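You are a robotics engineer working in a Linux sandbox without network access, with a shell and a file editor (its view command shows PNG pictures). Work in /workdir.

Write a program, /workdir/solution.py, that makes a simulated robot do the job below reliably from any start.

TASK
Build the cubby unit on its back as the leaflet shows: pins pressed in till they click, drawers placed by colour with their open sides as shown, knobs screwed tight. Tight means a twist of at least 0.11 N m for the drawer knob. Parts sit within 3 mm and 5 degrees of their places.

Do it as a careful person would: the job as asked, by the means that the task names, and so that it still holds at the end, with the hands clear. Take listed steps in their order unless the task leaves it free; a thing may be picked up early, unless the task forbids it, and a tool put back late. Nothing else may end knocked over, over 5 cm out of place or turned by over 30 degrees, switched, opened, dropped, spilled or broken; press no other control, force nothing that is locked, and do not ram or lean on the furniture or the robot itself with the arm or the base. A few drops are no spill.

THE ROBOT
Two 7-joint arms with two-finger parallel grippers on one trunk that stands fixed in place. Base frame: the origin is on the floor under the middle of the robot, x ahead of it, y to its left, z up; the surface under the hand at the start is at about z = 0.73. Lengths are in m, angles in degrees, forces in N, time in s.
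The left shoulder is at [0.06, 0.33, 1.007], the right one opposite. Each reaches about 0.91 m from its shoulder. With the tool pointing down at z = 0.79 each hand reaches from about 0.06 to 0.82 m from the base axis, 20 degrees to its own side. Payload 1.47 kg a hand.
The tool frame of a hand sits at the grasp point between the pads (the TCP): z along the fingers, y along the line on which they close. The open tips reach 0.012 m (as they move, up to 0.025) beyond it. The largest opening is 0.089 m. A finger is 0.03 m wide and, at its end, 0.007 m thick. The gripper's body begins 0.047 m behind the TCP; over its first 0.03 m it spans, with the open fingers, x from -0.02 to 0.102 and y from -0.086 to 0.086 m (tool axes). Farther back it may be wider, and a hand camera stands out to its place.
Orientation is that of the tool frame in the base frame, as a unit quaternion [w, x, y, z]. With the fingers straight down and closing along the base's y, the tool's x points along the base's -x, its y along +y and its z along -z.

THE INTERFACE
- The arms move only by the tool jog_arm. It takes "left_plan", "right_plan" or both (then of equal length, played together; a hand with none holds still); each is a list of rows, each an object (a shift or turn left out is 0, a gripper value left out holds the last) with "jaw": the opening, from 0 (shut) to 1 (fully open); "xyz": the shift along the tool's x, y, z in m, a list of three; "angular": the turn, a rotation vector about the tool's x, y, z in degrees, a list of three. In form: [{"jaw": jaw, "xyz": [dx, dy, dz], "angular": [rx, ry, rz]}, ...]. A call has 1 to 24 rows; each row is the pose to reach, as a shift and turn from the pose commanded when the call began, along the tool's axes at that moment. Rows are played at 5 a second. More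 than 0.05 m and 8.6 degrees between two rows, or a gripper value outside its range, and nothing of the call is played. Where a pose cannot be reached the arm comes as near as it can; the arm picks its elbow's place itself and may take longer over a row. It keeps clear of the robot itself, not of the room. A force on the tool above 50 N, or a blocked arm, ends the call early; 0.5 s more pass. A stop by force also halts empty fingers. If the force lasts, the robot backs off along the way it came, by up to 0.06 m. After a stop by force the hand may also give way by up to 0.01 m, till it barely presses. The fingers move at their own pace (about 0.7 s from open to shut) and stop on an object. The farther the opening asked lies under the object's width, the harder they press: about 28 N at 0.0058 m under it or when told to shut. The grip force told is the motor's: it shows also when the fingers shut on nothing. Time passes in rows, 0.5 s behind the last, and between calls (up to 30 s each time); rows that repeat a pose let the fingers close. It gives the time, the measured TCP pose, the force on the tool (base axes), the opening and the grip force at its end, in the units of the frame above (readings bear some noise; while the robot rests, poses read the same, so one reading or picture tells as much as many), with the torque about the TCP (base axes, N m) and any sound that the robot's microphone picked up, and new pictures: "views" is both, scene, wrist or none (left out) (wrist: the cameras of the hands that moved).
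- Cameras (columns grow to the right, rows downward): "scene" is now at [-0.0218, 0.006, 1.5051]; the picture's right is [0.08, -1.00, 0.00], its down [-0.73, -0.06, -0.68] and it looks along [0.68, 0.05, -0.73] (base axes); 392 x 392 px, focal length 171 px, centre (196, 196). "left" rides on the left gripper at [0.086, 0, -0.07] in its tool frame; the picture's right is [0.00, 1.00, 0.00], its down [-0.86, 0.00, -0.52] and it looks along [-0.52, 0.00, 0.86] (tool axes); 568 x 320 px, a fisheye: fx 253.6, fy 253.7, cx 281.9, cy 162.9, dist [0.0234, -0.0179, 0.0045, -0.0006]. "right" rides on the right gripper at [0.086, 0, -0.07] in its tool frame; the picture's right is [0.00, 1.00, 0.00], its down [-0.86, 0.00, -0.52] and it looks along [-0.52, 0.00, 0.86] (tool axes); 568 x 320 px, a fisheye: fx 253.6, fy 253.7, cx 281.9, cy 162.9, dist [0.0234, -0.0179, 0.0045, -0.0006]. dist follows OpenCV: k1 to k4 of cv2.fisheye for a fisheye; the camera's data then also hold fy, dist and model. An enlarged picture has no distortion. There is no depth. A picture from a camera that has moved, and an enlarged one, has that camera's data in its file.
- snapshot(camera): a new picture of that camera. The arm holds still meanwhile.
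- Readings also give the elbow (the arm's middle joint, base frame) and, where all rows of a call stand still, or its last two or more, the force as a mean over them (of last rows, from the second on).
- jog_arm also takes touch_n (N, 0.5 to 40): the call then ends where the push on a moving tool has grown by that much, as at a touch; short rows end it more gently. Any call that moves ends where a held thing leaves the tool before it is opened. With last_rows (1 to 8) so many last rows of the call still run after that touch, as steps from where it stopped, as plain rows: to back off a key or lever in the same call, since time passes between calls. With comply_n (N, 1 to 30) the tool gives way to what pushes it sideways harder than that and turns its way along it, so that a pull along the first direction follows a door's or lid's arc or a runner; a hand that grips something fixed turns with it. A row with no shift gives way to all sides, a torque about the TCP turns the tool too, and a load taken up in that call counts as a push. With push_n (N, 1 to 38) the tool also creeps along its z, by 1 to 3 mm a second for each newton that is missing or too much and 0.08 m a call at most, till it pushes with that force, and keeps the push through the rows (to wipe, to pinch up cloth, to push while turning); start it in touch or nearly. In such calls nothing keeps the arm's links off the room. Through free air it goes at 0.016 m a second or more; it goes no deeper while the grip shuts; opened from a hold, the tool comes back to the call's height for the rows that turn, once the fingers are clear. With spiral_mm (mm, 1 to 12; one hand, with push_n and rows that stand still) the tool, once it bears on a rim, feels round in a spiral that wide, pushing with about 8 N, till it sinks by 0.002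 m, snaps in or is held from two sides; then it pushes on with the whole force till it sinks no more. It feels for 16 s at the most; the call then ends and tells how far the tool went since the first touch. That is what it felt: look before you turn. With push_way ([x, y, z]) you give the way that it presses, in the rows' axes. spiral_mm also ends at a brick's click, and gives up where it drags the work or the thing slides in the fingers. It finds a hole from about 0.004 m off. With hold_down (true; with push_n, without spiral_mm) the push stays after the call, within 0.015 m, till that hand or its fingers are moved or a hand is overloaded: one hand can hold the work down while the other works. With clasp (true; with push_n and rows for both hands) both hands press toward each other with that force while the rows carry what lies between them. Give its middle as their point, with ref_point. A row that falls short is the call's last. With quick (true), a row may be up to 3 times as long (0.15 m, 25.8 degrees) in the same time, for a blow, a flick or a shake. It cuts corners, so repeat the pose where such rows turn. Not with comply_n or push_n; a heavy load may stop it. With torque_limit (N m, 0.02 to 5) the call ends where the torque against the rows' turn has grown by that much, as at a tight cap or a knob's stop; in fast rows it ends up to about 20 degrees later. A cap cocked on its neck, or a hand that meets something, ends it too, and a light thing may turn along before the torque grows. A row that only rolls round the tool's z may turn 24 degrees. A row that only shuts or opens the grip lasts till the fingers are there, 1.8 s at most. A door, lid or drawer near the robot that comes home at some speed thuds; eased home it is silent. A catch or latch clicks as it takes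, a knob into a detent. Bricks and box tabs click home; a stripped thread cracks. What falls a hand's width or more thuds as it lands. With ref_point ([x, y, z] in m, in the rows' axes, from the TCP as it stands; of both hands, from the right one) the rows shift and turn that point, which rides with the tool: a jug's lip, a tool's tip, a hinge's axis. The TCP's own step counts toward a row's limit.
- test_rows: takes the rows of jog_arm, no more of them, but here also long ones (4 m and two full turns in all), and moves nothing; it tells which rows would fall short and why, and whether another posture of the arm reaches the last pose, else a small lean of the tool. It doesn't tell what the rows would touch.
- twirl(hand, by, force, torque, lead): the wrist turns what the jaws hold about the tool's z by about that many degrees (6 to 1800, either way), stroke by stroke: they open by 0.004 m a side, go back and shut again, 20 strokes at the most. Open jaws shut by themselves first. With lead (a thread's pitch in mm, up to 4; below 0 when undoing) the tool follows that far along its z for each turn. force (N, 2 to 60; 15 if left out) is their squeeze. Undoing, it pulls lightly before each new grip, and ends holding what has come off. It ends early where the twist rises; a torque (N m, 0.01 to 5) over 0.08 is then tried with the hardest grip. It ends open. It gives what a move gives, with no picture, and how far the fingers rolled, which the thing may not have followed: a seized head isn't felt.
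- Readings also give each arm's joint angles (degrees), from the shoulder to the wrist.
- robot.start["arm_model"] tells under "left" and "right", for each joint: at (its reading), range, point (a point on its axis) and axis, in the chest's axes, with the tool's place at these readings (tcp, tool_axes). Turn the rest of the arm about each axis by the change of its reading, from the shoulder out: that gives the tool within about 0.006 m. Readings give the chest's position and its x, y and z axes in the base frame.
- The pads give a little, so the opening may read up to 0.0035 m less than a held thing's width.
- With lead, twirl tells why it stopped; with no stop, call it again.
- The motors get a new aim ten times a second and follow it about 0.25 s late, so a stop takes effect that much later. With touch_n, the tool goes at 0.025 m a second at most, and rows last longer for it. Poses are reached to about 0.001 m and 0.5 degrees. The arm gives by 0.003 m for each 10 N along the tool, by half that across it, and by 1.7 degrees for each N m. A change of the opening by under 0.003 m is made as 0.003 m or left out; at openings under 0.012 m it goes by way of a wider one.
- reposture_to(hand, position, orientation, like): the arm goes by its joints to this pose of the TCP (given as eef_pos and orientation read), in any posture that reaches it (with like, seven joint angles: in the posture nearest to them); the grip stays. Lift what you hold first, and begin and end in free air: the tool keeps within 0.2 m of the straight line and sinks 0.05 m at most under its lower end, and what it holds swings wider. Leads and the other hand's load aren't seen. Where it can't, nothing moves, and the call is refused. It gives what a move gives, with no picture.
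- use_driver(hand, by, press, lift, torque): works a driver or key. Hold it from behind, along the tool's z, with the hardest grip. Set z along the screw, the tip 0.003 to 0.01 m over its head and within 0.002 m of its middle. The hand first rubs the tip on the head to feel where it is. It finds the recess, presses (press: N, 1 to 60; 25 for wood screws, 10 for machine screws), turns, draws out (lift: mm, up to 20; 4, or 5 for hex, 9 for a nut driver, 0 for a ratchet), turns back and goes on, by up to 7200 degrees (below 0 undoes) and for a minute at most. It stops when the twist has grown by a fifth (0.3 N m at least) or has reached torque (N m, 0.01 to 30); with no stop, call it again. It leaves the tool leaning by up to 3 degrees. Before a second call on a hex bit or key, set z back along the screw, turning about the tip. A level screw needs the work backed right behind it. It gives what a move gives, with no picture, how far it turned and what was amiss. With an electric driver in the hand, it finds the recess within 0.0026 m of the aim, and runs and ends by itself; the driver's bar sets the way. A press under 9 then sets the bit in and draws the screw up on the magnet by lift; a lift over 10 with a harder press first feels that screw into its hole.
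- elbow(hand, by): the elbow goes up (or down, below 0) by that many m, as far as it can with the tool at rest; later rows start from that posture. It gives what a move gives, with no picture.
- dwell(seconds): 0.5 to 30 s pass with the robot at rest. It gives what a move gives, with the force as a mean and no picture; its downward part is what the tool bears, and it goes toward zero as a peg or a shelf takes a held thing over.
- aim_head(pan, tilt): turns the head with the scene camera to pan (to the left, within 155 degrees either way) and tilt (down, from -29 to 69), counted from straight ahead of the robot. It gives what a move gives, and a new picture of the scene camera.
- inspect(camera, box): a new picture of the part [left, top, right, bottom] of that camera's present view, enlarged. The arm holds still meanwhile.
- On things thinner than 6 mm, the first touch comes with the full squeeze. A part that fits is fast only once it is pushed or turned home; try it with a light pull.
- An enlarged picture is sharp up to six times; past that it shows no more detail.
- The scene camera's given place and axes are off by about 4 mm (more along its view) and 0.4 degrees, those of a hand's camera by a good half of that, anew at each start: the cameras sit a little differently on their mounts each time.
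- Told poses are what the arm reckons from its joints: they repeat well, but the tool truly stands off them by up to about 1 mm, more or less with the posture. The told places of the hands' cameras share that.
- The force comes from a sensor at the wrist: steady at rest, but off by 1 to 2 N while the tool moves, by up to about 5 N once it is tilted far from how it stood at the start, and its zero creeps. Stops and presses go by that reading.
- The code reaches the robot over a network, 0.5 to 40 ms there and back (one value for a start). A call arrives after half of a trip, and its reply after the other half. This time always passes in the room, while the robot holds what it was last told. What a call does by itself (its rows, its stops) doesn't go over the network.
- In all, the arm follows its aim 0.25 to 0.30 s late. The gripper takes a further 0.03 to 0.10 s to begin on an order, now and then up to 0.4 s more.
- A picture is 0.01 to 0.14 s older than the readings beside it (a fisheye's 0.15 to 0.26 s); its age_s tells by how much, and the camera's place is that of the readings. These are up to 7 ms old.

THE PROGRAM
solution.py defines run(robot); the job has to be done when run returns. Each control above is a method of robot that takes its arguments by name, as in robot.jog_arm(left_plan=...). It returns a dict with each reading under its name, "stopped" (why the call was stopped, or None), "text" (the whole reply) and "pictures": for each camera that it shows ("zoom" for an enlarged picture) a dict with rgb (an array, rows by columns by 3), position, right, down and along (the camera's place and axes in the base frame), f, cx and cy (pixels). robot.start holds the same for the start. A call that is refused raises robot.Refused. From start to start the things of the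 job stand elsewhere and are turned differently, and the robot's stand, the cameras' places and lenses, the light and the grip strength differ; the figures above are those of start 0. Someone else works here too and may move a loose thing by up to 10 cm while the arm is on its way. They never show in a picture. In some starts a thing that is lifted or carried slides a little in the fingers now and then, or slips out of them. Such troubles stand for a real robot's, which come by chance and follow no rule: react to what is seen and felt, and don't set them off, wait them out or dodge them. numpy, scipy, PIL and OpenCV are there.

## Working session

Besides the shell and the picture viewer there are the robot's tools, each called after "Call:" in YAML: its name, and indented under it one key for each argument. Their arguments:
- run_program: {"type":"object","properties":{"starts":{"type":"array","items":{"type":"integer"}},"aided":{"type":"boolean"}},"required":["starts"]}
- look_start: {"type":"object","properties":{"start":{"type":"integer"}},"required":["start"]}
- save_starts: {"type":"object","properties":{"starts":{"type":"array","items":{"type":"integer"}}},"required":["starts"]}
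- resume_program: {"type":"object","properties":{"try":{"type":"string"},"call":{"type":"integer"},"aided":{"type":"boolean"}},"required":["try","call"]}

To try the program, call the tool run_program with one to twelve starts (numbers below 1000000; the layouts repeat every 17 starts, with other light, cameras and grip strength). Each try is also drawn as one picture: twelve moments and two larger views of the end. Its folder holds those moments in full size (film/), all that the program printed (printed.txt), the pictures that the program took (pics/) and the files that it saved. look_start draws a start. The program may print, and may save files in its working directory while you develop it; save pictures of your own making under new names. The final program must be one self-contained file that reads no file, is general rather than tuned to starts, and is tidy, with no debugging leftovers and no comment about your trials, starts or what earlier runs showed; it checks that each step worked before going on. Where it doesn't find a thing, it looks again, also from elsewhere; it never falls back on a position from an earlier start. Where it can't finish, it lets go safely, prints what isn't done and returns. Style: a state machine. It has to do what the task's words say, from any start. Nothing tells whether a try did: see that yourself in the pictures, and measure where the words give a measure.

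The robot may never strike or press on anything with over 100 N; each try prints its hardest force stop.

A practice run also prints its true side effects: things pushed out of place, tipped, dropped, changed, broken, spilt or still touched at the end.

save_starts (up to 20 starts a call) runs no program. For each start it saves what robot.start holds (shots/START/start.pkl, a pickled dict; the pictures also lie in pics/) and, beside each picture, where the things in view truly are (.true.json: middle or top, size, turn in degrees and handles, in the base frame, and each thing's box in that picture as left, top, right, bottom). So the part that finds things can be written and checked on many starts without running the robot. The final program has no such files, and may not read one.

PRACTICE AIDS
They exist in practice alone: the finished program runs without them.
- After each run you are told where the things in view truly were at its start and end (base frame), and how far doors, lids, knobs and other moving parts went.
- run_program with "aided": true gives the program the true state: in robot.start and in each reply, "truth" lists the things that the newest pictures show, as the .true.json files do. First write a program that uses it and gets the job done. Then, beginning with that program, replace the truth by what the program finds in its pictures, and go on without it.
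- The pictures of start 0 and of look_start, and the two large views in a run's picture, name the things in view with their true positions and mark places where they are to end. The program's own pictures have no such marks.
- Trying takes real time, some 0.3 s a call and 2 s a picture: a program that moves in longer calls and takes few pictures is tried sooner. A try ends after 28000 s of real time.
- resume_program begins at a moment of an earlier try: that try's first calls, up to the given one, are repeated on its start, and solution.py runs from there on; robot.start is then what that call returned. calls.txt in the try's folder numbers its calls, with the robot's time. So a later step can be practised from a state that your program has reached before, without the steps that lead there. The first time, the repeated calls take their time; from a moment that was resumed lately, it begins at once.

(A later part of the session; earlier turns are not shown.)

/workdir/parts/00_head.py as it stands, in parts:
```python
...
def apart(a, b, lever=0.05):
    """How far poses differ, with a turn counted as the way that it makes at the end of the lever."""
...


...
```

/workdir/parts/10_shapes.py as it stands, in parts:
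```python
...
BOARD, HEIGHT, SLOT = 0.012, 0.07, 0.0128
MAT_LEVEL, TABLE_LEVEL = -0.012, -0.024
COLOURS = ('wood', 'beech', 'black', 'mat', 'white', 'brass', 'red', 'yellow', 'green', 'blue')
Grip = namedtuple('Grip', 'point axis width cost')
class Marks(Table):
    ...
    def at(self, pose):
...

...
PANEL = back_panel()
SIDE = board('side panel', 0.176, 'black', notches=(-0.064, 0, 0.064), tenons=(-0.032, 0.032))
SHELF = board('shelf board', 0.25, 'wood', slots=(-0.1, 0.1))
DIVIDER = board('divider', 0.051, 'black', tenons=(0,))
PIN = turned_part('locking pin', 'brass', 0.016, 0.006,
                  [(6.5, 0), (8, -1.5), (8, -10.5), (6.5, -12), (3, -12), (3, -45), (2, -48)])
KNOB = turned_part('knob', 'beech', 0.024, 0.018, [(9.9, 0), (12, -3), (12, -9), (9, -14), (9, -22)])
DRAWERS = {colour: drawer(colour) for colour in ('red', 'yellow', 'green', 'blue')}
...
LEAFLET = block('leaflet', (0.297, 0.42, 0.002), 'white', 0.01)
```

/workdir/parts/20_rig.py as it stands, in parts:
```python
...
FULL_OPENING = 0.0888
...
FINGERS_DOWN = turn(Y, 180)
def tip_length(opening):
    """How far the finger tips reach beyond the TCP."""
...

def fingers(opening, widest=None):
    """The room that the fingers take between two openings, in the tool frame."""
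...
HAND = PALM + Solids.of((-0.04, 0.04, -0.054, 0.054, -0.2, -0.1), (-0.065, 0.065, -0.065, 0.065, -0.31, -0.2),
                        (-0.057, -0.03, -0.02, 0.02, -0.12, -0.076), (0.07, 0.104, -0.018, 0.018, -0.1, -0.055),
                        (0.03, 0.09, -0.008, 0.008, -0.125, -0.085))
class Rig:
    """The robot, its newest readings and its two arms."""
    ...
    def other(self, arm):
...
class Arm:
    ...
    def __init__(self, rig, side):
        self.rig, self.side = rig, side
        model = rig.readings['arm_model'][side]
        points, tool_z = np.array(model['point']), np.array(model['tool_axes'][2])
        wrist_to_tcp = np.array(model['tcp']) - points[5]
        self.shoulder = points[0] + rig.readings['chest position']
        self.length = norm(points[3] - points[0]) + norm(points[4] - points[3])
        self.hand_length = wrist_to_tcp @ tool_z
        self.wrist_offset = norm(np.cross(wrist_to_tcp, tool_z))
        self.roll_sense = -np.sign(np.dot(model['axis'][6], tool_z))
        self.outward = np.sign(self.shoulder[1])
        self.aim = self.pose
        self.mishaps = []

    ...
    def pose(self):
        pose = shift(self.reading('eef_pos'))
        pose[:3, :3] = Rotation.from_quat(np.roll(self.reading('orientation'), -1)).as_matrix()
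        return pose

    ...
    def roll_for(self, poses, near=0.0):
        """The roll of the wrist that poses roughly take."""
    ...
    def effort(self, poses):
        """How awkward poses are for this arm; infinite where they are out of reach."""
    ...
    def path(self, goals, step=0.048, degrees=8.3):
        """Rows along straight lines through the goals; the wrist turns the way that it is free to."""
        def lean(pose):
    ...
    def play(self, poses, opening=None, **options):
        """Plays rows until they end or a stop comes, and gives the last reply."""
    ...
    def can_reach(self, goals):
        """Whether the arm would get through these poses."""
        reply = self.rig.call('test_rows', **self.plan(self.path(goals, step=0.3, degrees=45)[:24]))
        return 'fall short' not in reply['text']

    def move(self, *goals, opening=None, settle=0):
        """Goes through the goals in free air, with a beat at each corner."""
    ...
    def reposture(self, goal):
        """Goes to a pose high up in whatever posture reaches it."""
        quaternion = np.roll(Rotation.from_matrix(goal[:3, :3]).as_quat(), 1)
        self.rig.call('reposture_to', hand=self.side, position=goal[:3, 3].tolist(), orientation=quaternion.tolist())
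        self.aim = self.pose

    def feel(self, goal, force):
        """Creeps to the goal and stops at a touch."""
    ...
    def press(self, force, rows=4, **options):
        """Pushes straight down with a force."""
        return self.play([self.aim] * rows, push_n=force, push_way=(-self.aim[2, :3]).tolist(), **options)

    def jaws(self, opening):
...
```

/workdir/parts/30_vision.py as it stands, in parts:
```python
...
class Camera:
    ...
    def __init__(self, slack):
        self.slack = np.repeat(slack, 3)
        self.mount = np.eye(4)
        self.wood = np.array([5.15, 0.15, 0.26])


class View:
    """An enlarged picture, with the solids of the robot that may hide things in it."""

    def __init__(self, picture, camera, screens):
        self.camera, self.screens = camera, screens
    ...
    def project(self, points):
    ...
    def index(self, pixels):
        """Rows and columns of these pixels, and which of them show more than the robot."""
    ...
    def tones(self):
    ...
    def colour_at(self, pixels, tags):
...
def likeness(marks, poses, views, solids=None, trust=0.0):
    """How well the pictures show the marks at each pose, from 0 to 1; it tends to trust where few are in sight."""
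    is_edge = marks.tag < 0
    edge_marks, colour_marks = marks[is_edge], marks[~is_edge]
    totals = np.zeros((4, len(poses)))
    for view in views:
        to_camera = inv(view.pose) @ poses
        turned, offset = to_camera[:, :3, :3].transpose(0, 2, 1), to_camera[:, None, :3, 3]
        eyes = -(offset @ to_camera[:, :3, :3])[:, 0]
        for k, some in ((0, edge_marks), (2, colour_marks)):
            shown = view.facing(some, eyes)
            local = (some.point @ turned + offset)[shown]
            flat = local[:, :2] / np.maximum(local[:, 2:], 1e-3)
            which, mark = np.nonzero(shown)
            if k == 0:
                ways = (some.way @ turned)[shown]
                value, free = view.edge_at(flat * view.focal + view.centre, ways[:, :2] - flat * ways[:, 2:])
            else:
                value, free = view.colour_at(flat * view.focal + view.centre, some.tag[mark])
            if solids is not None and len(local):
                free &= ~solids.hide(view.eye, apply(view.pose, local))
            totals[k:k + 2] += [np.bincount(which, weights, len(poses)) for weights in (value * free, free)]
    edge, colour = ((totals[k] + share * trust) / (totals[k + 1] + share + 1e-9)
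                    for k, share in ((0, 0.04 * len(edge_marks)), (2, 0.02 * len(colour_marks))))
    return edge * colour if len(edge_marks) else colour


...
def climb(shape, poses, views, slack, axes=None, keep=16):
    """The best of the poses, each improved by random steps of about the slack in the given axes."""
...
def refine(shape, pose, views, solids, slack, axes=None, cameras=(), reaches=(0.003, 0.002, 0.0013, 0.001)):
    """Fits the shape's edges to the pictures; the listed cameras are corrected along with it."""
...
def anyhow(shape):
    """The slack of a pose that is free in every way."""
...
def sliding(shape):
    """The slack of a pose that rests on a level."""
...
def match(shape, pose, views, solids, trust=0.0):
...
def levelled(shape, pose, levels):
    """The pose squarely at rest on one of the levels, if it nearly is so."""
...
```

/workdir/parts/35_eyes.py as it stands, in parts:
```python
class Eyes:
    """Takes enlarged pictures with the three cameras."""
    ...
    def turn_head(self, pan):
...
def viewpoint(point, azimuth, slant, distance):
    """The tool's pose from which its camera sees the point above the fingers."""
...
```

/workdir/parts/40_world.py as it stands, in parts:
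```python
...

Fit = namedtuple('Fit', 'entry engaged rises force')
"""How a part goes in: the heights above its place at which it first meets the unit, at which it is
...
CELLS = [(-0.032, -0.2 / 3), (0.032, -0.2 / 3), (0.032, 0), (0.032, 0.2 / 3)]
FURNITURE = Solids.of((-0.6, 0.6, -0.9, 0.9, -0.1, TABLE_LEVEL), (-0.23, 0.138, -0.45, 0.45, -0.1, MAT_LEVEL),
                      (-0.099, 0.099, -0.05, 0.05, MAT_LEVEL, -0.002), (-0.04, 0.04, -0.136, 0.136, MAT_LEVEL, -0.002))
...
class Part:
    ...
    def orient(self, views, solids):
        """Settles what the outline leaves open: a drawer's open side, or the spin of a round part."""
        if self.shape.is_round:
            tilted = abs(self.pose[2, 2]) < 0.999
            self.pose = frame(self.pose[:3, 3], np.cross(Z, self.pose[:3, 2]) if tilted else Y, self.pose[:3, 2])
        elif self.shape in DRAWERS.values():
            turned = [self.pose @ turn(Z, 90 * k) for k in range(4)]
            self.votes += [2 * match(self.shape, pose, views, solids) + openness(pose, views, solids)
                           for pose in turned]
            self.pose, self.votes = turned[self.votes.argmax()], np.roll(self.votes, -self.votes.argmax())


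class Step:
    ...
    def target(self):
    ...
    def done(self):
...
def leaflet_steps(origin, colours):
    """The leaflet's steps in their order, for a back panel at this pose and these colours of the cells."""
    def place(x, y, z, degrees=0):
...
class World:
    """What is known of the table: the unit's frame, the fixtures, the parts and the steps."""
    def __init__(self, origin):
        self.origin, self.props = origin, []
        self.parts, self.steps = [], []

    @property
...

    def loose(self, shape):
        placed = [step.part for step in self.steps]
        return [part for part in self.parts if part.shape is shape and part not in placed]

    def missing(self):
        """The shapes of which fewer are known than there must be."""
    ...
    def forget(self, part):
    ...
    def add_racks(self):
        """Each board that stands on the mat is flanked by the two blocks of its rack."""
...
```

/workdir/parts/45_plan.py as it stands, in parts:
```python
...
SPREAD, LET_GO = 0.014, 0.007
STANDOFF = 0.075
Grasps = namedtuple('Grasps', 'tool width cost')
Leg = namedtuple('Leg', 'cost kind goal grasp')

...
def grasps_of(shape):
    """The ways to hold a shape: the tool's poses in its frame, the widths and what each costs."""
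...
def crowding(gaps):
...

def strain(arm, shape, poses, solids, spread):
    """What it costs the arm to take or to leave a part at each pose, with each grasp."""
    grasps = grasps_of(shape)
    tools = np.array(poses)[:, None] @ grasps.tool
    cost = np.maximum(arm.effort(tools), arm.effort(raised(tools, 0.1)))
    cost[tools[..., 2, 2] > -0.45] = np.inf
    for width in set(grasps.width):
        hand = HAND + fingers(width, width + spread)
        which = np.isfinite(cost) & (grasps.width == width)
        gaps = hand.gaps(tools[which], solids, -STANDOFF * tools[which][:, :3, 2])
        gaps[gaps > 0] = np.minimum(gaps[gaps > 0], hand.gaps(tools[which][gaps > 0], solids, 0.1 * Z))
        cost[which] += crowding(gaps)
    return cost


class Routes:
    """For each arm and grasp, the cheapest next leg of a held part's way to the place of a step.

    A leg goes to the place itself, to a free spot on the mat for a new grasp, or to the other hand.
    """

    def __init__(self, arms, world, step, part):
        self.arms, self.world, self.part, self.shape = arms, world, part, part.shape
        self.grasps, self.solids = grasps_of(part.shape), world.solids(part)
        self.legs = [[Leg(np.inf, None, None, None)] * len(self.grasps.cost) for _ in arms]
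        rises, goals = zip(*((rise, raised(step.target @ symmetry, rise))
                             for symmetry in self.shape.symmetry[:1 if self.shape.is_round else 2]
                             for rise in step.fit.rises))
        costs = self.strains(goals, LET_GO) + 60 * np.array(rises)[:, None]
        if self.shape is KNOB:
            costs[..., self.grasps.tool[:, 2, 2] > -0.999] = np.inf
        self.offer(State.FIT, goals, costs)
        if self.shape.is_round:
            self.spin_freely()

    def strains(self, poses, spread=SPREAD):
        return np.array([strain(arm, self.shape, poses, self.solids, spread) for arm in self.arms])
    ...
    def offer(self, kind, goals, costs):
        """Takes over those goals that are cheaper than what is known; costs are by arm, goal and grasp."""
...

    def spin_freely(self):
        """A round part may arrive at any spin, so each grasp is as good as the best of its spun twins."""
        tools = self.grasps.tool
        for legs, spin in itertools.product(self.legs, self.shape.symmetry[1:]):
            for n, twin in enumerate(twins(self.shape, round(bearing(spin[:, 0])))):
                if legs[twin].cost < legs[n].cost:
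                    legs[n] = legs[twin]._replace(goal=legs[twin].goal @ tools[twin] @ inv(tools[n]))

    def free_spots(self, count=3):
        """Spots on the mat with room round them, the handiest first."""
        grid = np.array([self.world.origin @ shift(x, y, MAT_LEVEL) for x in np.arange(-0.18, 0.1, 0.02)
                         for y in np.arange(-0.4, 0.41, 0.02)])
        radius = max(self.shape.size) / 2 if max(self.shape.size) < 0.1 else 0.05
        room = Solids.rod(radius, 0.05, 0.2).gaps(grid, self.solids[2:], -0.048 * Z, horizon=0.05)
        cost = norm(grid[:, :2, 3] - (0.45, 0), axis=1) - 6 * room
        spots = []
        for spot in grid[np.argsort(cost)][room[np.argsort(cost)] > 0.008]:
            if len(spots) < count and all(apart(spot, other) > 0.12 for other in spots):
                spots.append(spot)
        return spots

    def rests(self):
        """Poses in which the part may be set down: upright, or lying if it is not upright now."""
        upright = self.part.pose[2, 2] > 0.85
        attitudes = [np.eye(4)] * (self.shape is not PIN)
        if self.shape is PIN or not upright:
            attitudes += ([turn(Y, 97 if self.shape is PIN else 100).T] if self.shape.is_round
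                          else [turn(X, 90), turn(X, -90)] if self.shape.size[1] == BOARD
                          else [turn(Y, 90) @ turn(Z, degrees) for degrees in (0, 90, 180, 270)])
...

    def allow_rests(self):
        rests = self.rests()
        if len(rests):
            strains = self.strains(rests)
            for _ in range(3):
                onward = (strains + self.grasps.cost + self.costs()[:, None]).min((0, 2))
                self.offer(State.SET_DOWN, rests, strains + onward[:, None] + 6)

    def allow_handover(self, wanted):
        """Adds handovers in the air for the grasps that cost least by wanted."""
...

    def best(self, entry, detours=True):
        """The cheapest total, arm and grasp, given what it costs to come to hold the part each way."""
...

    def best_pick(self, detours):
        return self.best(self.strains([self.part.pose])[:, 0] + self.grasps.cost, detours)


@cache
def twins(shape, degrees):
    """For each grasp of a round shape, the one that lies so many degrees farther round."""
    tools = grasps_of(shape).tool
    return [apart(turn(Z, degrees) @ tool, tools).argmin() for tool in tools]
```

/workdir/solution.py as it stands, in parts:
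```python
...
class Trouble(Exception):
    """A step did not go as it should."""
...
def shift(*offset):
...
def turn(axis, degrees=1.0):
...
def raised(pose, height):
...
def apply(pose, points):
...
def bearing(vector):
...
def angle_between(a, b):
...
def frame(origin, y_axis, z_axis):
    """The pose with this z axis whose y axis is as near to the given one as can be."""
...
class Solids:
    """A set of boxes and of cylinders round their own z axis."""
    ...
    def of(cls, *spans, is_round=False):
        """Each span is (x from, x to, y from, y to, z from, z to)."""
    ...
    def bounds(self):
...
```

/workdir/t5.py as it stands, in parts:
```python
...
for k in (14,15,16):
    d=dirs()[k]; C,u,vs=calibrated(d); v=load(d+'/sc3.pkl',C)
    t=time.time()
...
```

```bash
cd /workdir; python3 - <<'E'
s=open('parts/45_plan.py').read()
s=s[:s.index("\n\n@cache\ndef twins")]
a=s.index("    def spin_freely"); b=s.index("    def free_spots")
s=s[:a]+s[b:]
s=s.replace("        if self.shape.is_round:\n            self.spin_freely()\n","")
s=s.replace('''                             for symmetry in self.shape.symmetry[:1 if self.shape.is_round else 2]
                             for rise in step.fit.rises))''','''                             for symmetry in self.shape.symmetry for rise in step.fit.rises))''')
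s=s.replace("[turn(Y, 97 if self.shape is PIN else 100).T]","[turn(Y, 83)]")
s=s.replace('''    def best_pick(self, detours):
        return self.best(self.strains([self.part.pose])[:, 0] + self.grasps.cost, detours)
''','''
''').rstrip()+"\n"
s=s.replace('''        costs = self.strains(goals, LET_GO) + 60 * np.array(rises)[:, None]
        if self.shape is KNOB:
            costs[..., self.grasps.tool[:, 2, 2] > -0.999] = np.inf
        self.offer(State.FIT, goals, costs)

    def strains(self, poses, spread=SPREAD):
        return np.array([strain(arm, self.shape, poses, self.solids, spread) for arm in self.arms])
''','''        costs = strains(arms, self.shape, goals, self.solids, LET_GO, step.fit.lean)
        self.offer(State.FIT, goals, costs + 60 * np.array(rises)[:, None])
''')
a=s.index("def strain("); b=s.index("class Routes")
s=s[:a]+'''def strains(arms, shape, poses, solids, spread=SPREAD, lean=62):
    """What it costs to take or to leave a part: by arm, by pose of the part and by grasp."""
    grasps = grasps_of(shape)
    tools = np.array(poses)[:, None] @ grasps.tool
    costs = np.array([np.maximum(arm.effort(tools), arm.effort(raised(tools, 0.1))) for arm in arms])
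    costs[:, angle_between(-Z, tools[..., :3, 2]) > lean] = np.inf
    for width in set(grasps.width):
        hand = HAND + fingers(width, width + spread)
        which = np.isfinite(costs).any(0) & (grasps.width == width)
        gaps = hand.gaps(tools[which], solids, -STANDOFF * tools[which][:, :3, 2])
        gaps[gaps > 0] = np.minimum(gaps[gaps > 0], hand.gaps(tools[which][gaps > 0], solids, 0.1 * Z))
        costs[:, which] += crowding(gaps)
    return costs


'''+s[b:]
s=s.replace('''            strains = self.strains(rests)
            for _ in range(3):
                onward = (strains + self.grasps.cost + self.costs()[:, None]).min((0, 2))
                self.offer(State.SET_DOWN, rests, strains + onward[:, None] + 6)''','''            costs = strains(self.arms, self.shape, rests, self.solids)
            for _ in range(3):
                onward = (costs + self.grasps.cost + self.costs()[:, None]).min((0, 2))
                self.offer(State.SET_DOWN, rests, costs + onward[:, None] + 6)''')
s=s.replace('''        self.grasps, self.solids = grasps_of(part.shape), world.solids(part)
''','''        self.grasps, self.solids = grasps_of(part.shape), world.solids(part)
        self.detoured = False
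''')
s=s[:s.index("    def best(")]+'''    def best(self, entry):
        """The cheapest total, arm and grasp, given what it costs to come to hold the part each way."""
        if (entry + self.costs()).min() > DIRECT_ENOUGH:
            self.allow_rests()
        if (entry + self.costs()).min() > 2.5 * DIRECT_ENOUGH and not self.shape.is_round:
            self.allow_handover(entry)
        totals = entry + self.costs()
        return totals.min(), *np.unravel_index(totals.argmin(), totals.shape)
'''
s=s.replace("        self.detoured = False\n","").replace("STANDOFF = 0.075\n","STANDOFF = 0.075\nDIRECT_ENOUGH = 9\n")
open('parts/45_plan.py','w').write(s)
s=open('parts/40_world.py').read()
a=s.index("Fit = namedtuple"); b=s.index("CELLS =")
s=s[:a]+'''# How a part goes in: the heights over its place at which it first meets the unit, at which it is surely
# on its way and from which it may be let go, the force that counts as a touch, and the hand's greatest lean.
Fit = namedtuple('Fit', 'entry engaged rises force lean')
FITS = {SIDE: Fit(0.008, 0.0055, (0,), 12, 50), SHELF: Fit(0.07, 0.012, (0,), 12, 50),
        DIVIDER: Fit(0.078, 0.0055, (0,), 10, 50), PIN: Fit(0.036, 0.026, (0.014,), 7, 62),
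        KNOB: Fit(0.009, 0.012, (0,), 4, 1),
        **{shape: Fit(0.07, 0.03, (0.002, 0.008, 0.014, 0.022), 8, 35) for shape in DRAWERS.values()}}
'''+s[b:]
open('parts/40_world.py','w').write(s)
E
cat > parts/50_job.py <<'E'


# ---------------------------------------------------------------- the job

class State(Enum):
    FIND_KIT = auto()
    READ_LEAFLET = auto()
    SURVEY = auto()
    CHOOSE = auto()
    PICK = auto()
    ROUTE = auto()
    SET_DOWN = auto()
    HAND_OVER = auto()
    FIT = auto()
    FASTEN = auto()
    CHECK = auto()
    RECOVER = auto()
    REVIEW = auto()
    FINISH = auto()
    DONE = auto()


AREAS = [(-0.13, -0.29), (0.09, -0.29), (-0.03, 0.29), (-0.08, 0), (0.1, 0), (0.13, 0.3), (-0.17, 0.3),
         (0, -0.5), (0, 0.5)]
AREA_REACH = 0.16
PATIENCE = 8
KNOB_PITCH, KNOB_TORQUE = 1.0, 0.16
PRESS_FORCE = 28
IN_HAND = np.array([0.002, 0.0001, 0.003, 0.1, 2.5, 0.1])
Hold = namedtuple('Hold', 'arm part grasp')


class Job:
    """The state machine. Each state is the method of the same name, and gives the next state."""

    def __init__(self, robot):
        self.rig = Rig(robot)
        self.eyes = Eyes(self.rig)
        self.world = self.step = self.hold = self.routes = self.leg = self.hint = None
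        self.arm = self.rig.arms[0]
        self.holding = False
        self.troubles = Counter()
        self.rounds = 0

    def run(self):
        state = State.FIND_KIT
        while state is not State.DONE:
            try:
                state = getattr(self, state.name.lower())()
            except Trouble as trouble:
                print(f'{state.name}: {trouble}')
                self.troubles[self.step] += 1
                state = State.RECOVER if self.troubles[self.step] < PATIENCE else State.FINISH

    # ------------------------------------------------------------ getting about

    def park(self, arm):
        home = shift(0.3, 0.5 * arm.outward, 1.08) @ turn(Z, 60 * arm.outward) @ FINGERS_DOWN
        if apart(arm.aim, home) > 0.01:
            self.go(arm, home, FULL_OPENING)

    def travel(self, arm, goal, opening=None, onward=()):
        """Takes one hand to the goal, with the other out of its way."""
        self.park(self.rig.other(arm))
        self.arm = arm
        self.go(arm, goal, opening, onward)

    def go(self, arm, goal, opening=None, onward=()):
        """Takes a hand and its load up, over everything and down to the goal, from where it is to go onward."""
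        laden = self.holding and self.hold.arm is arm
        body = HAND + fingers(min(arm.opening, opening or 1), max(arm.opening, opening or 0))
        if laden:
            body += self.hold.part.solids.at(inv(self.hold.part.pose @ self.hold.grasp))

        def way(height):
            return [raised(pose, max(0, height - pose[2, 3])) for pose in (arm.aim, goal)]

        height = min(arm.aim[2, 3], goal[2, 3])
        while self.world and height < 1.15:
            first, last = way(height)
            across = np.array([first, *arm.path([first, last])[len(arm.path([first])):]])
            if body.gaps(across, self.world.solids(laden and self.hold.part), horizon=0.02).min() > 0.016:
                break
            height += 0.015
        if not arm.can_reach([*way(height), goal, *onward]):
            try:
                arm.move(raised(arm.aim, max(0, height + 0.08 - arm.aim[2, 3])))
                arm.reposture(way(height + 0.08)[1])
                if not arm.can_reach([goal, *onward]):
                    raise Trouble(f'the {arm.side} arm cannot get there')
            except Trouble:
                arm.mishaps.append(goal)
                raise
        first, last = way(height)
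        if apart(first, arm.aim) > 0.001 and opening is not None:
            arm.move(first)
        corners = [pose for pose, end in ((first, arm.aim), (last, goal)) if apart(pose, end) > 0.001]
        arm.move(*corners, goal, opening=opening, settle=1)

    def descend(self, arm, tool, free):
        """Goes along the fingers to a pose, by feel over the last stretch."""
        arm.move(tool @ shift(0, 0, -free))
        if arm.feel(tool, 10)['stopped'] and norm(arm.pose[:3, 3] - tool[:3, 3]) > 0.003:
            arm.mishaps.append(tool)
            raise Trouble('the fingers met something on their way')

    def withdraw(self, arm, opening=None):
        """Lets go, and backs away along the fingers."""
        self.holding = False
        if opening:
            arm.jaws(opening)
        arm.move(arm.aim @ shift(0, 0, -STANDOFF), settle=1)

    # ------------------------------------------------------------ looking

    def views_of(self, arm, point, radius, rolls):
        """Pictures of a point from several sides with one hand."""
        views = []
        for roll in rolls:
            azimuth = bearing(point - arm.shoulder) + roll
            slants, distances = np.array(list(itertools.product(range(30, -41, -10), (0.32, 0.27)))).T
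            poses = np.array([viewpoint(point, azimuth, *choice) for choice in zip(slants, distances)])
            costs = arm.effort(poses) + (30 - slants) / 10 + 10 * (0.32 - distances) + crowding(
                (HAND + fingers(FULL_OPENING)).gaps(poses, self.world.solids(), horizon=0.037) - 0.025)
            if np.isfinite(costs.min()):
                try:
                    self.travel(arm, poses[costs.argmin()], FULL_OPENING)
                except Trouble as trouble:
                    print(f'a viewpoint is left out: {trouble}')
                    continue
                views.append(self.eyes.picture(arm, point, radius))
        return views

    def look_round(self, centre, least):
        """Brings the knowledge of one area up to date from the nearer hand and from the head."""
        arm = min(self.rig.arms, key=lambda arm: norm(arm.shoulder - centre))
        rolls = np.array([-110, 0, 110]) * arm.outward + (0, 25, -25)[self.rounds % 3]
        views = self.views_of(arm, centre, 0.21, rolls)
        self.park(arm)
        views.append(self.eyes.picture(None, centre, 0.21))
        if len(views) > 1:
            self.world.update(views, centre, AREA_REACH, least)

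    def close_look(self, arm, part, with_head=False):
        """Pictures of a part from where the hand is."""
        radius = 0.6 * norm(np.subtract(*part.solids[:1].bounds())) + 0.03
        return [self.eyes.picture(eye, part.middle, radius) for eye in (arm, None)[:1 + with_head]]

    def check_hold(self, with_head):
        """Makes sure that the part is still held, and measures how it sits in the fingers."""
        arm, part, grasp = self.hold
        if not self.grips():
            raise Trouble(f'the {part.shape.name} is no longer held')
        part.pose, part.slack = arm.pose @ inv(grasp), IN_HAND
        self.world.confirm(part, self.close_look(arm, part, with_head), axes=arm.pose)
        self.hold = Hold(arm, part, inv(part.pose) @ arm.pose)

    def nearest_grasp(self):
        return apart(self.hold.grasp, grasps_of(self.hold.part.shape).tool).argmin()

    @property
    def width(self):
        return grasps_of(self.hold.part.shape).width[self.nearest_grasp()]

    def grips(self):
        return abs(self.hold.arm.opening - self.width) < 0.0045

    # ------------------------------------------------------------ states

    def find_kit(self):
        """Finds the back panel, and fits it and the three cameras to each other."""
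        for arm in self.rig.arms:
            self.park(arm)
        if self.troubles[None]:
            self.eyes.turn_head((0, 25, -25)[self.troubles[None] % 3])
        level = TABLE_HEIGHT - TABLE_LEVEL
        view = self.eyes.picture(None, np.array([0.55, 0, level]), 0.36)
        spots = np.array([shift(x, y, level) for x in np.arange(0.3, 0.8, 0.012) for y in np.arange(-0.3, 0.3, 0.012)])
        poses = np.concatenate([spots @ turn(Z, degrees) for degrees in range(-40, 41, 8)])
        origin = climb(PANEL, poses, [view], 2 * sliding(PANEL))[0]
        self.world = world = World(origin)
        if match(PANEL, origin, [view], FURNITURE.at(origin)) < 0.25:
            raise Trouble('the back panel is not in sight')
        world.props = [Solids.of((0.2, 0.5, -0.25, 0.35, 0, 0.26), (-0.25, 0.25, -0.45, 0.45, 0, 0.085)).at(origin)]
        views = [self.eyes.picture(None, origin[:3, 3], 0.17)]
        for arm in self.rig.arms:
            views += self.views_of(arm, origin[:3, 3], 0.19, arm.outward * np.array([-115, -10, 90]))
        world.origin = refine(PANEL, origin, views, FURNITURE.at(origin), sliding(PANEL) * [7, 7, 1, 1, 1, 3],
                              cameras=list(self.eyes.cameras.values()),
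                              reaches=(0.012, 0.008, 0.005, 0.003, 0.002, 0.001, 0.001))
        for camera in self.eyes.cameras.values():
            own = [view for view in views if view.camera is camera]
            if not own or match(PANEL, world.origin, own, FURNITURE.at(world.origin)) < 0.35:
                raise Trouble('a camera does not show the back panel where the others do')
            camera.balance(own, apply(world.origin, [(x, y, 0) for x in (-0.07, 0, 0.07) for y in (-0.07, 0, 0.07)]))
        return State.READ_LEAFLET

    def read_leaflet(self):
        """Finds the leaflet on its stand, and reads the drawers' colours from its view from above."""
        world = self.world
        self.park(self.arm)
        views = [self.eyes.picture(None, apply(world.origin, (0.26, 0.03, 0.1)), 0.32)]
        sloped = turn(Y, -60) @ shift(LEAFLET.size[0] / 2, 0, 0)
        poses = np.array([world.origin @ shift(x, y, TABLE_LEVEL + 0.003) @ turn(Z, degrees) @ sloped
                          for x in np.arange(0.14, 0.27, 0.012) for y in np.arange(-0.15, 0.2, 0.012)
                          for degrees in range(-24, 25, 3)])
        slack, solids = 2.5 * sliding(LEAFLET), FURNITURE.at(world.origin)
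        pose = refine(LEAFLET, climb(LEAFLET, poses, views, slack)[0], views, solids, slack,
                      reaches=(0.008, 0.005, 0.003, 0.002))
        squares = np.array([[(-0.103 + 0.39 * x + dx, -0.101 + 0.39 * y + dy, 0) for dx in (-0.007, 0.007)
                             for dy in (-0.007, 0.007)] for x, y in CELLS])
        shown = {colour: views[0].colour_at(views[0].project(apply(pose, squares)), COLOURS.index(colour))[0].mean(1)
                 for colour in DRAWERS}
        colours = [max(DRAWERS, key=lambda colour: shown[colour][k]) for k in range(len(CELLS))]
        if len(set(colours)) < len(CELLS):
            raise Trouble('the leaflet cannot be read')
        world.props[0] = Solids.of((-0.1485, 0.1485, -0.212, 0.212, -0.15, 0.001)).at(pose)
        world.steps = leaflet_steps(world.origin, colours)
        return State.SURVEY

    def survey(self):
        """Looks for what is missing: where it was last, and then area by area."""
        world, first = self.world, not self.world.parts
        areas = [apply(world.origin, (x, y, 0.02)) for x, y in AREAS]
        if self.hint is not None:
            areas = [np.array([*self.hint[:2], areas[0][2]]), *sorted(areas, key=lambda area: norm(area - self.hint))]
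        rough_cover = world.props[1:] if first else []
        for centre in areas:
            world.props += [] if not first or rough_cover[0] in world.props else rough_cover
            self.look_round(centre, least=(0.36, 0.3, 0.25)[min(self.troubles[self.step] // 2, 2)])
            if not world.missing():
                break
        if first:
            world.add_racks()
        self.hint, self.rounds = None, self.rounds + 1
        return State.CHOOSE

    def choose(self):
        """Takes up the first step that is not done, and plans a part's way for it."""
        self.step = step = next((step for step in self.world.steps if not step.done), None)
        if step is None:
            return State.REVIEW
        if step.part:
            return State.FASTEN
        arms, options = self.rig.arms, []
        entries = {part: strains(arms, part.shape, [part.pose], self.world.solids(part))[:, 0]
                   + grasps_of(part.shape).cost for part in self.world.loose(step.shape)}
        for part in sorted(entries, key=lambda part: entries[part].min()):
            if not options or min(options)[0] > DIRECT_ENOUGH + 2:
                routes = Routes(arms, self.world, step, part)
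                options.append((*routes.best(entries[part]), len(options), routes))
        if not options or min(options)[0] == np.inf:
            self.hint = next((part.middle for part in entries), None)
            self.hold = None
            raise Trouble(f'there is no {step.shape.name} that a hand can take')
        _, a, n, _, self.routes = min(options)
        self.hold = Hold(arms[a], self.routes.part, self.routes.grasps.tool[n])
        return State.PICK

    def pick(self):
        """Looks at the part from just over it, takes it and lifts it."""
        (arm, part, grasp), width = self.hold, self.width
        tool = part.pose @ grasp
        self.travel(arm, tool @ shift(0, 0, -STANDOFF), width + SPREAD, onward=[tool])
        planned = part.pose
        if not self.world.confirm(part, self.close_look(arm, part)):
            raise Trouble(f'the {part.shape.name} is not where it was')
        if part.shape.is_round:
            part.pose = frame(part.pose[:3, 3], planned[:3, 1], part.pose[:3, 2])
        if apart(part.pose, planned) > 0.01:
            return State.CHOOSE
        tool = part.pose @ grasp
        arm.move(tool @ shift(0, 0, -STANDOFF + 0.02))
        self.descend(arm, tool, free=0.04)
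        arm.jaws(0)
        self.holding = self.grips()
        if not self.holding:
            arm.mishaps.append(tool)
            raise Trouble(f'the fingers missed the {part.shape.name}')
        if arm.feel(raised(arm.aim, 0.012), 20)['stopped']:
            self.holding = False
            raise Trouble(f'the {part.shape.name} did not come free')
        arm.move(raised(arm.aim, 0.075), settle=1)
        return State.ROUTE

    def route(self):
        """Finds how the part is held, and with that its next leg."""
        self.check_hold(with_head=False)
        a, n = self.rig.arms.index(self.hold.arm), self.nearest_grasp()
        if self.routes is None or self.routes.legs[a][n].cost > 3 * DIRECT_ENOUGH:
            self.routes = Routes(self.rig.arms, self.world, self.step, self.hold.part)
            entry = np.full_like(self.routes.costs(), np.inf)
            entry[a, n] = 0
            self.routes.best(entry)
        self.leg, self.routes = self.routes.legs[a][n], None
        if self.leg.kind is None:
            raise Trouble(f'there is no way on for the {self.hold.part.shape.name}')
        return self.leg.kind

    def carry(self, goal, height):
        """Brings the held part to a height over its goal, and gives the tool's pose for the goal."""
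        arm = self.hold.arm
        self.travel(arm, raised(goal @ self.hold.grasp, height), onward=[goal @ self.hold.grasp])
        self.check_hold(with_head=True)
        if self.hold.part.shape.is_round:
            goal = frame(goal[:3, 3], self.hold.part.pose[:3, 1], goal[:3, 2])
        if apart(self.hold.part.pose, raised(goal, height)) > 0.03:
            raise Trouble(f'the {self.hold.part.shape.name} is held otherwise than planned')
        arm.move(raised(goal @ self.hold.grasp, height - 0.006))
        return goal @ self.hold.grasp

    def set_down(self):
        """Sets the part on the mat, for a better grasp."""
        arm, part, _ = self.hold
        arm.feel(raised(self.carry(self.leg.goal, 0.02), -0.003), 4)
        part.pose = arm.pose @ inv(self.hold.grasp)
        self.withdraw(arm, self.width + SPREAD)
        level = levelled(part.shape, part.pose, self.world.levels)
        if level is None:
            self.world.forget(part)
            self.hint = part.middle
            return State.SURVEY
        part.pose, part.slack = level, sliding(part.shape)
        part.orient([], None)
        return State.CHOOSE

    def hand_over(self):
        """Passes the part to the other hand in the air."""
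        giver, part, _ = self.hold
        taker, grasps, width = self.rig.other(giver), grasps_of(part.shape), self.width
        self.carry(self.leg.goal, 0.006)
        part.pose = giver.pose @ inv(self.hold.grasp)
        tool = part.pose @ grasps.tool[self.leg.grasp]
        self.go(taker, tool @ shift(0, 0, -STANDOFF - 0.02), grasps.width[self.leg.grasp] + SPREAD, onward=[tool])
        self.world.confirm(part, self.close_look(taker, part) + self.close_look(giver, part), axes=giver.pose)
        self.descend(taker, part.pose @ grasps.tool[self.leg.grasp], free=0.05)
        taker.jaws(0)
        if abs(taker.opening - grasps.width[self.leg.grasp]) > 0.0045:
            taker.jaws(grasps.width[self.leg.grasp] + SPREAD)
            taker.move(taker.aim @ shift(0, 0, -STANDOFF))
            raise Trouble('the other hand missed the part')
        self.hold, self.arm = Hold(taker, part, grasps.tool[self.leg.grasp]), taker
        giver.jaws(min(FULL_OPENING, width + SPREAD))
        giver.move(giver.aim @ shift(0, 0, -STANDOFF))
        return State.ROUTE

    def fit(self):
        """Lowers the part into its place by feel, and searches where it meets a rim."""
        (arm, part, _), step = self.hold, self.step
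        rise = self.leg.goal[2, 3] - step.target[2, 3]
        tool = self.carry(self.leg.goal, step.fit.entry + 0.016 - rise)
        for _ in range(3):
            arm.feel(raised(arm.aim, tool[2, 3] - arm.aim[2, 3] - 0.002 * (rise == 0)), step.fit.force)
            if not self.grips() or arm.pose[2, 3] - tool[2, 3] + rise < step.fit.engaged:
                break
            arm.press(10, spiral_mm=4)
        else:
            raise Trouble(f'the {part.shape.name} does not go in')
        if not self.grips():
            raise Trouble(f'the {part.shape.name} is no longer held')
        part.pose, part.slack = arm.pose @ inv(self.hold.grasp), IN_HAND
        step.part, step.fast = part, part.shape not in (PIN, KNOB)
        if part.shape is KNOB:
            return State.FASTEN
        self.withdraw(arm, self.width + LET_GO)
        if part.shape is PIN:
            return State.FASTEN
        part.pose = raised(self.leg.goal, -rise)
        return State.CHECK

    def fasten(self):
        """Screws a knob tight, or presses any other part home; a pin has to click."""
        step, part = self.step, self.step.part
        if part.shape is KNOB:
            self.screw(step, part)
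        else:
            self.press_home(step, part)
        step.fast, part.pose = True, step.target
        return State.CHECK

    def from_above(self, part, tools, opening):
        """The arm and the pose among these that are handiest for working on a part."""
        room = crowding((HAND + fingers(opening)).gaps(tools, self.world.solids(part), 0.1 * Z))
        costs = np.array([np.maximum(arm.effort(tools), arm.effort(raised(tools, STANDOFF))) + room
                          + 5 * apart(tools, arm.aim) for arm in self.rig.arms])
        if costs.min() == np.inf:
            raise Trouble(f'no hand gets at the {part.shape.name}')
        a, k = np.unravel_index(costs.argmin(), costs.shape)
        return self.rig.arms[a], tools[k]

    def press_home(self, step, part):
        top = step.target[:3, 3] + (0.009 if part.shape in DRAWERS.values() else 0) * Z
        tools = np.array([shift(top + tip_length(0) * Z) @ turn(Z, degrees) @ FINGERS_DOWN
                          for degrees in range(0, 360, 10)])
        arm, tool = self.from_above(part, tools, 0)
        self.travel(arm, raised(tool, step.fit.engaged + 0.012), 0, onward=[tool])
        reply = arm.feel(raised(tool, -0.01), PRESS_FORCE)
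        left_over = arm.pose[2, 3] - tool[2, 3]
        arm.move(raised(arm.aim, 0.02))
        arm.move(raised(arm.aim, STANDOFF - 0.02), opening=FULL_OPENING, settle=1)
        if not reply['stopped'] or abs(left_over) > (0.004 if 'snap' in reply['text'] else 0.002):
            raise Trouble(f'the {part.shape.name} did not go home')

    def screw(self, step, part):
        arm = self.arm
        if not self.holding:
            grasp = turn(Y, 180) @ shift(0, 0, 0.015 - tip_length(0.024))
            arm, tool = self.from_above(part, np.array([shift(part.pose[:3, 3]) @ spin @ grasp
                                                        for spin in KNOB.symmetry]), 0.024 + SPREAD)
            self.travel(arm, raised(tool, 0.04), 0.024 + SPREAD, onward=[tool])
            self.descend(arm, tool, free=0.025)
        self.holding = False
        for _ in range(4):
            reply = arm.twirl(by=900, lead=KNOB_PITCH, torque=KNOB_TORQUE)
            if reply['stopped']:
                break
        self.withdraw(arm, 0.024 + SPREAD)
        if 'torque asked for' not in (reply['stopped'] or ''):
            raise Trouble(f'the knob did not get tight: {reply["stopped"]}')

    def check(self):
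        """Looks whether the part has come to its place."""
        step, part = self.step, self.step.part
        part.slack = anyhow(part.shape) / 6
        if not self.world.confirm(part, self.close_look(self.arm, part, with_head=True)) or not step.done:
            raise Trouble(f'the {part.shape.name} does not show in its place')
        return State.CHOOSE

    def recover(self):
        """Gets the hand clear after a trouble, and goes on from what is left."""
        arm, self.routes = self.arm, None
        if self.holding and self.grips():
            arm.feel(raised(arm.aim, np.clip(self.world.origin[2, 3] + 0.15 - arm.aim[2, 3], 0.002, 0.09)), 25)
            return State.ROUTE
        self.holding = False
        if self.world and arm.aim[2, 3] < self.world.origin[2, 3] + 0.13:
            arm.jaws(min(arm.opening + LET_GO, FULL_OPENING))
            arm.play(arm.path([arm.aim @ shift(0, 0, -0.05)], step=0.02))
        if not self.world or not self.world.steps:
            return State.FIND_KIT
        part = self.step and (self.step.part or self.hold and self.hold.part)
        if part:
            self.hint = arm.pose[:3, 3]
            self.world.forget(part)
        self.hold = None
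        return State.SURVEY

    def review(self):
        """Looks the whole unit over from several sides."""
        self.look_round(apply(self.world.origin, (0, 0, 0.06)), least=0.36)
        if not all(step.done for step in self.world.steps):
            self.hold = None
            raise Trouble('the unit is not as the leaflet shows')
        return State.FINISH

    def finish(self):
        """Lets go of what is held, takes the hands away and tells what is not done."""
        try:
            if self.holding:
                self.hold.arm.feel(raised(self.hold.arm.aim, -0.3), 4)
                self.withdraw(self.hold.arm, self.width + LET_GO)
            for arm in self.rig.arms:
                self.park(arm)
        except Trouble as trouble:
            print(f'The hands could not be parked: {trouble}')
        steps = self.world.steps if self.world else []
        undone = [step.shape.name for step in steps if not step.done] if steps else ['everything']
        print(f'Not done: {", ".join(undone)}.' if undone else 'The cubby unit is built.')
        return State.DONE


def run(robot):
    Job(robot).run()
E
python3 - <<'E'
s=open('/workdir/parts/50_job.py').read()
s=s.replace('''        world.props = [Solids.of((0.2, 0.5, -0.25, 0.35, 0, 0.26), (-0.25, 0.25, -0.45, 0.45, 0, 0.085)).at(origin)]
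''','')
s=s.replace("        world.props[0] = Solids.of((-0.1485, 0.1485, -0.212, 0.212, -0.15, 0.001)).at(pose)\n","        world.props = [Solids.of((-0.1485, 0.1485, -0.212, 0.212, -0.15, 0.001)).at(pose)]\n")
s=s.replace('''        rough_cover = world.props[1:] if first else []
''','').replace('''            world.props += [] if not first or rough_cover[0] in world.props else rough_cover
''','')
# leaflet first, from the head alone; then the cameras
s=s.replace('''        world.props = [Solids.of((-0.1485''','''        world.props = [Solids.of((-0.1485''')
a=s.index("        views = [self.eyes.picture(None, origin[:3, 3], 0.17)]"); b=s.index("    def read_leaflet")
cal=s[a:b]
s=s[:a]+"        return State.READ_LEAFLET\n\n"+s[b:]
cal=cal.replace("return State.READ_LEAFLET","world.steps = leaflet_steps(world.origin, world.colours)\n        return State.SURVEY")
s=s.replace('''        world.steps = leaflet_steps(world.origin, colours)
        return State.SURVEY

''','''        world.colours = colours
        return State.CALIBRATE

    def calibrate(self):
        """Fits the back panel and the three cameras to each other."""
        world, origin = self.world, self.world.origin
'''+cal)
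s=s.replace('"""Finds the back panel, and fits it and the three cameras to each other."""','"""Finds the back panel from the head."""').replace("        self.park(self.arm)\n        views = [self.eyes.picture(None, apply(world.origin, (0.26","        views = [self.eyes.picture(None, apply(world.origin, (0.26")
s=s.replace("    READ_LEAFLET = auto()\n","    READ_LEAFLET = auto()\n    CALIBRATE = auto()\n").replace("self.world = world = World(origin)","self.world = World(origin)")
s=s.replace("""            if body.gaps(across, self.world.solids(laden and self.hold.part), horizon=0.02).min() > 0.016:""","""            if body.gaps(across, self.world.obstacles(laden and self.hold.part), horizon=0.02).min() > 0.016:""").replace("gaps(poses, self.world.solids(), horizon=0.037)","gaps(poses, self.world.obstacles(), horizon=0.037)")
open('/workdir/parts/50_job.py','w').write(s)
s=open('/workdir/parts/40_world.py').read()
s=s.replace("        self.parts, self.steps = [], []\n","        self.colours, self.parts, self.steps = [], [], []\n")
s=s.replace('''    def loose(self''','''    def obstacles(self, *without):
        """The solids, and while things are missing, the layer over the table in which they may be."""
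        unknown = [Solids.of((-0.3, 0.3, -0.6, 0.6, 0, 0.085)).at(self.origin)] * bool(self.missing())
        return sum([self.solids(*without), *unknown])

    def loose(self''').replace("MAT_LEVEL, TABLE_LEVEL","MAT_LEVEL, TABLE_LEVEL")
open('/workdir/parts/40_world.py','w').write(s)
s=open('/workdir/parts/10_shapes.py').read()
s=s.replace("MAT_LEVEL, TABLE_LEVEL = -0.012, -0.024\n","TABLE_HEIGHT = 0.73\nMAT_LEVEL, TABLE_LEVEL = -0.012, -0.024\n")
open('/workdir/parts/10_shapes.py','w').write(s)
s=open('/workdir/parts/30_vision.py').read()
s=s.replace('''        self.wood = np.array([5.15, 0.15, 0.26])
''','''        self.wood = np.array([5.15, 0.15, 0.26])

    def balance(self, views, points):
        """Takes the tone of wood from these points on the back panel."""
        spots = [(view, *view.index(view.project(points))) for view in views]
        self.wood = np.median(np.concatenate([view.tones[row, column][free] for view, row, column, free in spots]), 0)
''')
open('/workdir/parts/30_vision.py','w').write(s)
s=open('/workdir/parts/20_rig.py').read()
s+='''
    def twirl(self, **options):
        reply = self.rig.call('twirl', hand=self.side, **options)
        self.aim = self.pose
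        return reply
'''
open('/workdir/parts/20_rig.py','w').write(s)
E
cat > dbg.py <<'E'


# ======== practice only
import pickle, time, traceback, builtins
_log = open('log.txt', 'w'); _J = [None]; _N = [0]
np.set_printoptions(suppress=True, linewidth=220, precision=1, legacy='1.25')
def log(*a):
    j = _J[0]; _log.write(('%6.1f ' % j.rig.readings['t'] if j else '') + ' '.join(map(str, a)) + '\n'); _log.flush()
def print(*a): log('!!', *a)
def pstr(p):
    w = _J[0].world; q = inv(w.origin) @ p if w else p
    return '%s y%.0f t%.1f' % ((q[:3, 3] * 1e3).round(1), bearing(q[:3, 0]), angle_between(Z, q[:3, 2]))
def truth_err(part):
    T = _J[0].rig.readings.get('truth') or []
    lo, hi = part.solids.bounds(); c = (lo.min(0) + hi.max(0)) / 2
    key = part.shape.name.split()[-1] if part.shape not in DRAWERS.values() else part.shape.name
    key = {'panel': 'side', 'board': 'shelf'}.get(key, key)
    T = [t for t in T if key in t['name'] and (key != 'knob' or 'small' not in t['name']) and norm(c - t['centre']) < .03]
    if not T: return ''
    t = min(T, key=lambda t: norm(c - t['centre']))
    return 'ERR%s ty%s tt%s' % (((c - t['centre']) * 1e3).round(1), t['yaw'], t['tilt'])
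_pic = Eyes.picture
def picture(self, arm, point, radius):
    v = _pic(self, arm, point, radius); v.n = _N[0]; _N[0] += 1
    p = dict(self.rig.readings['pictures']['zoom']); ok, p['rgb'] = cv2.imencode('.png', p['rgb'])
    pickle.dump((p, arm.side if arm else 'scene', v.screens.columns, self.rig.readings.get('truth')), open('v%03d.pkl' % v.n, 'wb'))
    return v
Eyes.picture = picture
def dump(name, extra):
    j = _J[0]; w = j.world
    pickle.dump(dict(origin=w.origin, props=[p.columns for p in w.props], colours=w.colours, parts=[(p.shape.name, p.pose, p.slack) for p in w.parts],
                     steps=[(w.parts.index(s.part) if s.part in w.parts else None, s.fast) for s in w.steps],
                     cams={k: (c.mount, c.wood) for k, c in j.eyes.cameras.items()}, **extra), open(name + '.pkl', 'wb'))
_conf = World.confirm; _quiet = [0]
def confirm(self, part, views, axes=None, least=0.3):
    before = part.pose
    if not _quiet[0]: dump('c%03d' % views[0].n, dict(views=[v.n for v in views], part=self.parts.index(part), axes=axes))
    ok = _conf(self, part, views, axes, least)
    s0, s1 = (match(part.shape, p, views, self.solids(part), .65) for p in (before, part.pose))
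    d = (part.pose - before)[:3, 3] * 1e3
    if not _quiet[0] or not ok or norm(d) > 2:
        log('  confirm', part.shape.name, [v.n for v in views], ok, '%.2f>%.2f' % (s0, s1), 'd', d, 'rot %.1f' % (angle_between(before[:3, 2], part.pose[:3, 2])), pstr(part.pose), truth_err(part), *([(part.votes - part.votes[0]).round(2).tolist()] if part.votes.any() else []))
    return ok
World.confirm = confirm
_upd = World.update
def update(self, views, centre, reach, least):
    dump('u%03d' % views[0].n, dict(views=[v.n for v in views], centre=centre, least=least))
    t = time.process_time(); old = list(self.parts); _quiet[0] = 1; _upd(self, views, centre, reach, least); _quiet[0] = 0
    log('  update', [v.n for v in views], pstr(shift(centre)), 'cpu %.0f' % (time.process_time() - t), 'missing', {k.name: n for k, n in self.missing().items()})
    for p in self.parts:
        if p not in old: log('    +', p.shape.name, '%.2f' % match(p.shape, p.pose, views, self.solids(p)), pstr(p.pose), truth_err(p))
World.update = update
_call = Rig.call; _C = [0]
def call(self, tool, **kw):
    _C[0] += 1
    r = _call(self, tool, **kw)
    heard = [l for l in r['text'].split('\n') if 'heard' in l]
    if r['stopped'] or heard or tool in ('twirl', 'reposture_to') or 'spiral_mm' in kw or 'fall short' in r['text']:
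        a = _J[0].arm
        log('   #%d' % _C[0], tool, {k: v for k, v in kw.items() if 'plan' not in k and k not in ('push_way', 'position', 'orientation', 'hand')}, (r['stopped'] or (r['text'] if tool == 'test_rows' else ''))[:150], heard, 'tcp', pstr(a.pose).split(' y')[0], 'w%.1f' % (a.opening * 1e3))
    return r
Rig.call = call
def _wrap(name):
    f = getattr(Job, name)
    def g(self):
        _J[0] = self; t = time.process_time()
        if name == 'choose' and self.world.steps:
            k = next((i for i, s in enumerate(self.world.steps) if not s.done), 99)
            if k >= STOP_AT: return State.REVIEW if k == 99 else State.FINISH
        if name not in ('choose', 'route', 'check'): log(name.upper(), '#%d' % _C[0])
        s = f(self)
        if name == 'choose' and s is State.PICK:
            a, part, g = self.hold; tool = part.pose @ g; leg = self.routes.legs[self.rig.arms.index(a)][self.nearest_grasp()]
            log('STEP', self.world.steps.index(self.step), part.shape.name, a.side, pstr(part.pose), 'lean %.0f roll %.0f' % (angle_between(-Z, tool[:3, 2]), a.roll_for(tool)), 'g', g[:3, 3] * 1e3, 'w%.0f' % (self.width * 1e3), leg.kind.name, '%.1f' % leg.cost, 'cpu %.1f' % (time.process_time() - t))
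        if name == 'route': log('  leg', self.leg.kind.name, pstr(self.leg.goal), '%.1f' % self.leg.cost)
        if name == 'calibrate': log(self.world.origin[:3, 3] * 1e3, self.world.colours)
        return s
    setattr(Job, name, g)
for _s in State:
    if _s is not State.DONE: _wrap(_s.name.lower())
_run = run
def run(robot):
    try: _run(robot)
    except Exception: log(traceback.format_exc()); builtins.print('CRASH')
    j = _J[0]; builtins.print('done', sum(s.done for s in j.world.steps), 'troubles', sum(j.troubles.values()))
E
cat > build.sh <<'E'
#!/bin/sh
# build.sh final | build.sh STOP_AT
cd /workdir; cat parts/*.py > solution.py
if [ "$1" != final ]; then cat dbg.py >> solution.py; echo "STOP_AT = ${1:-100}" >> solution.py; fi
python3 -c "import solution"
E
chmod +x build.sh; ./build.sh 5; wc -l parts/*
```

```text
  183 parts/00_head.py
  167 parts/10_shapes.py
  204 parts/20_rig.py
  400 parts/30_vision.py
   34 parts/35_eyes.py
  167 parts/40_world.py
  132 parts/45_plan.py
  476 parts/50_job.py
 1763 total
```

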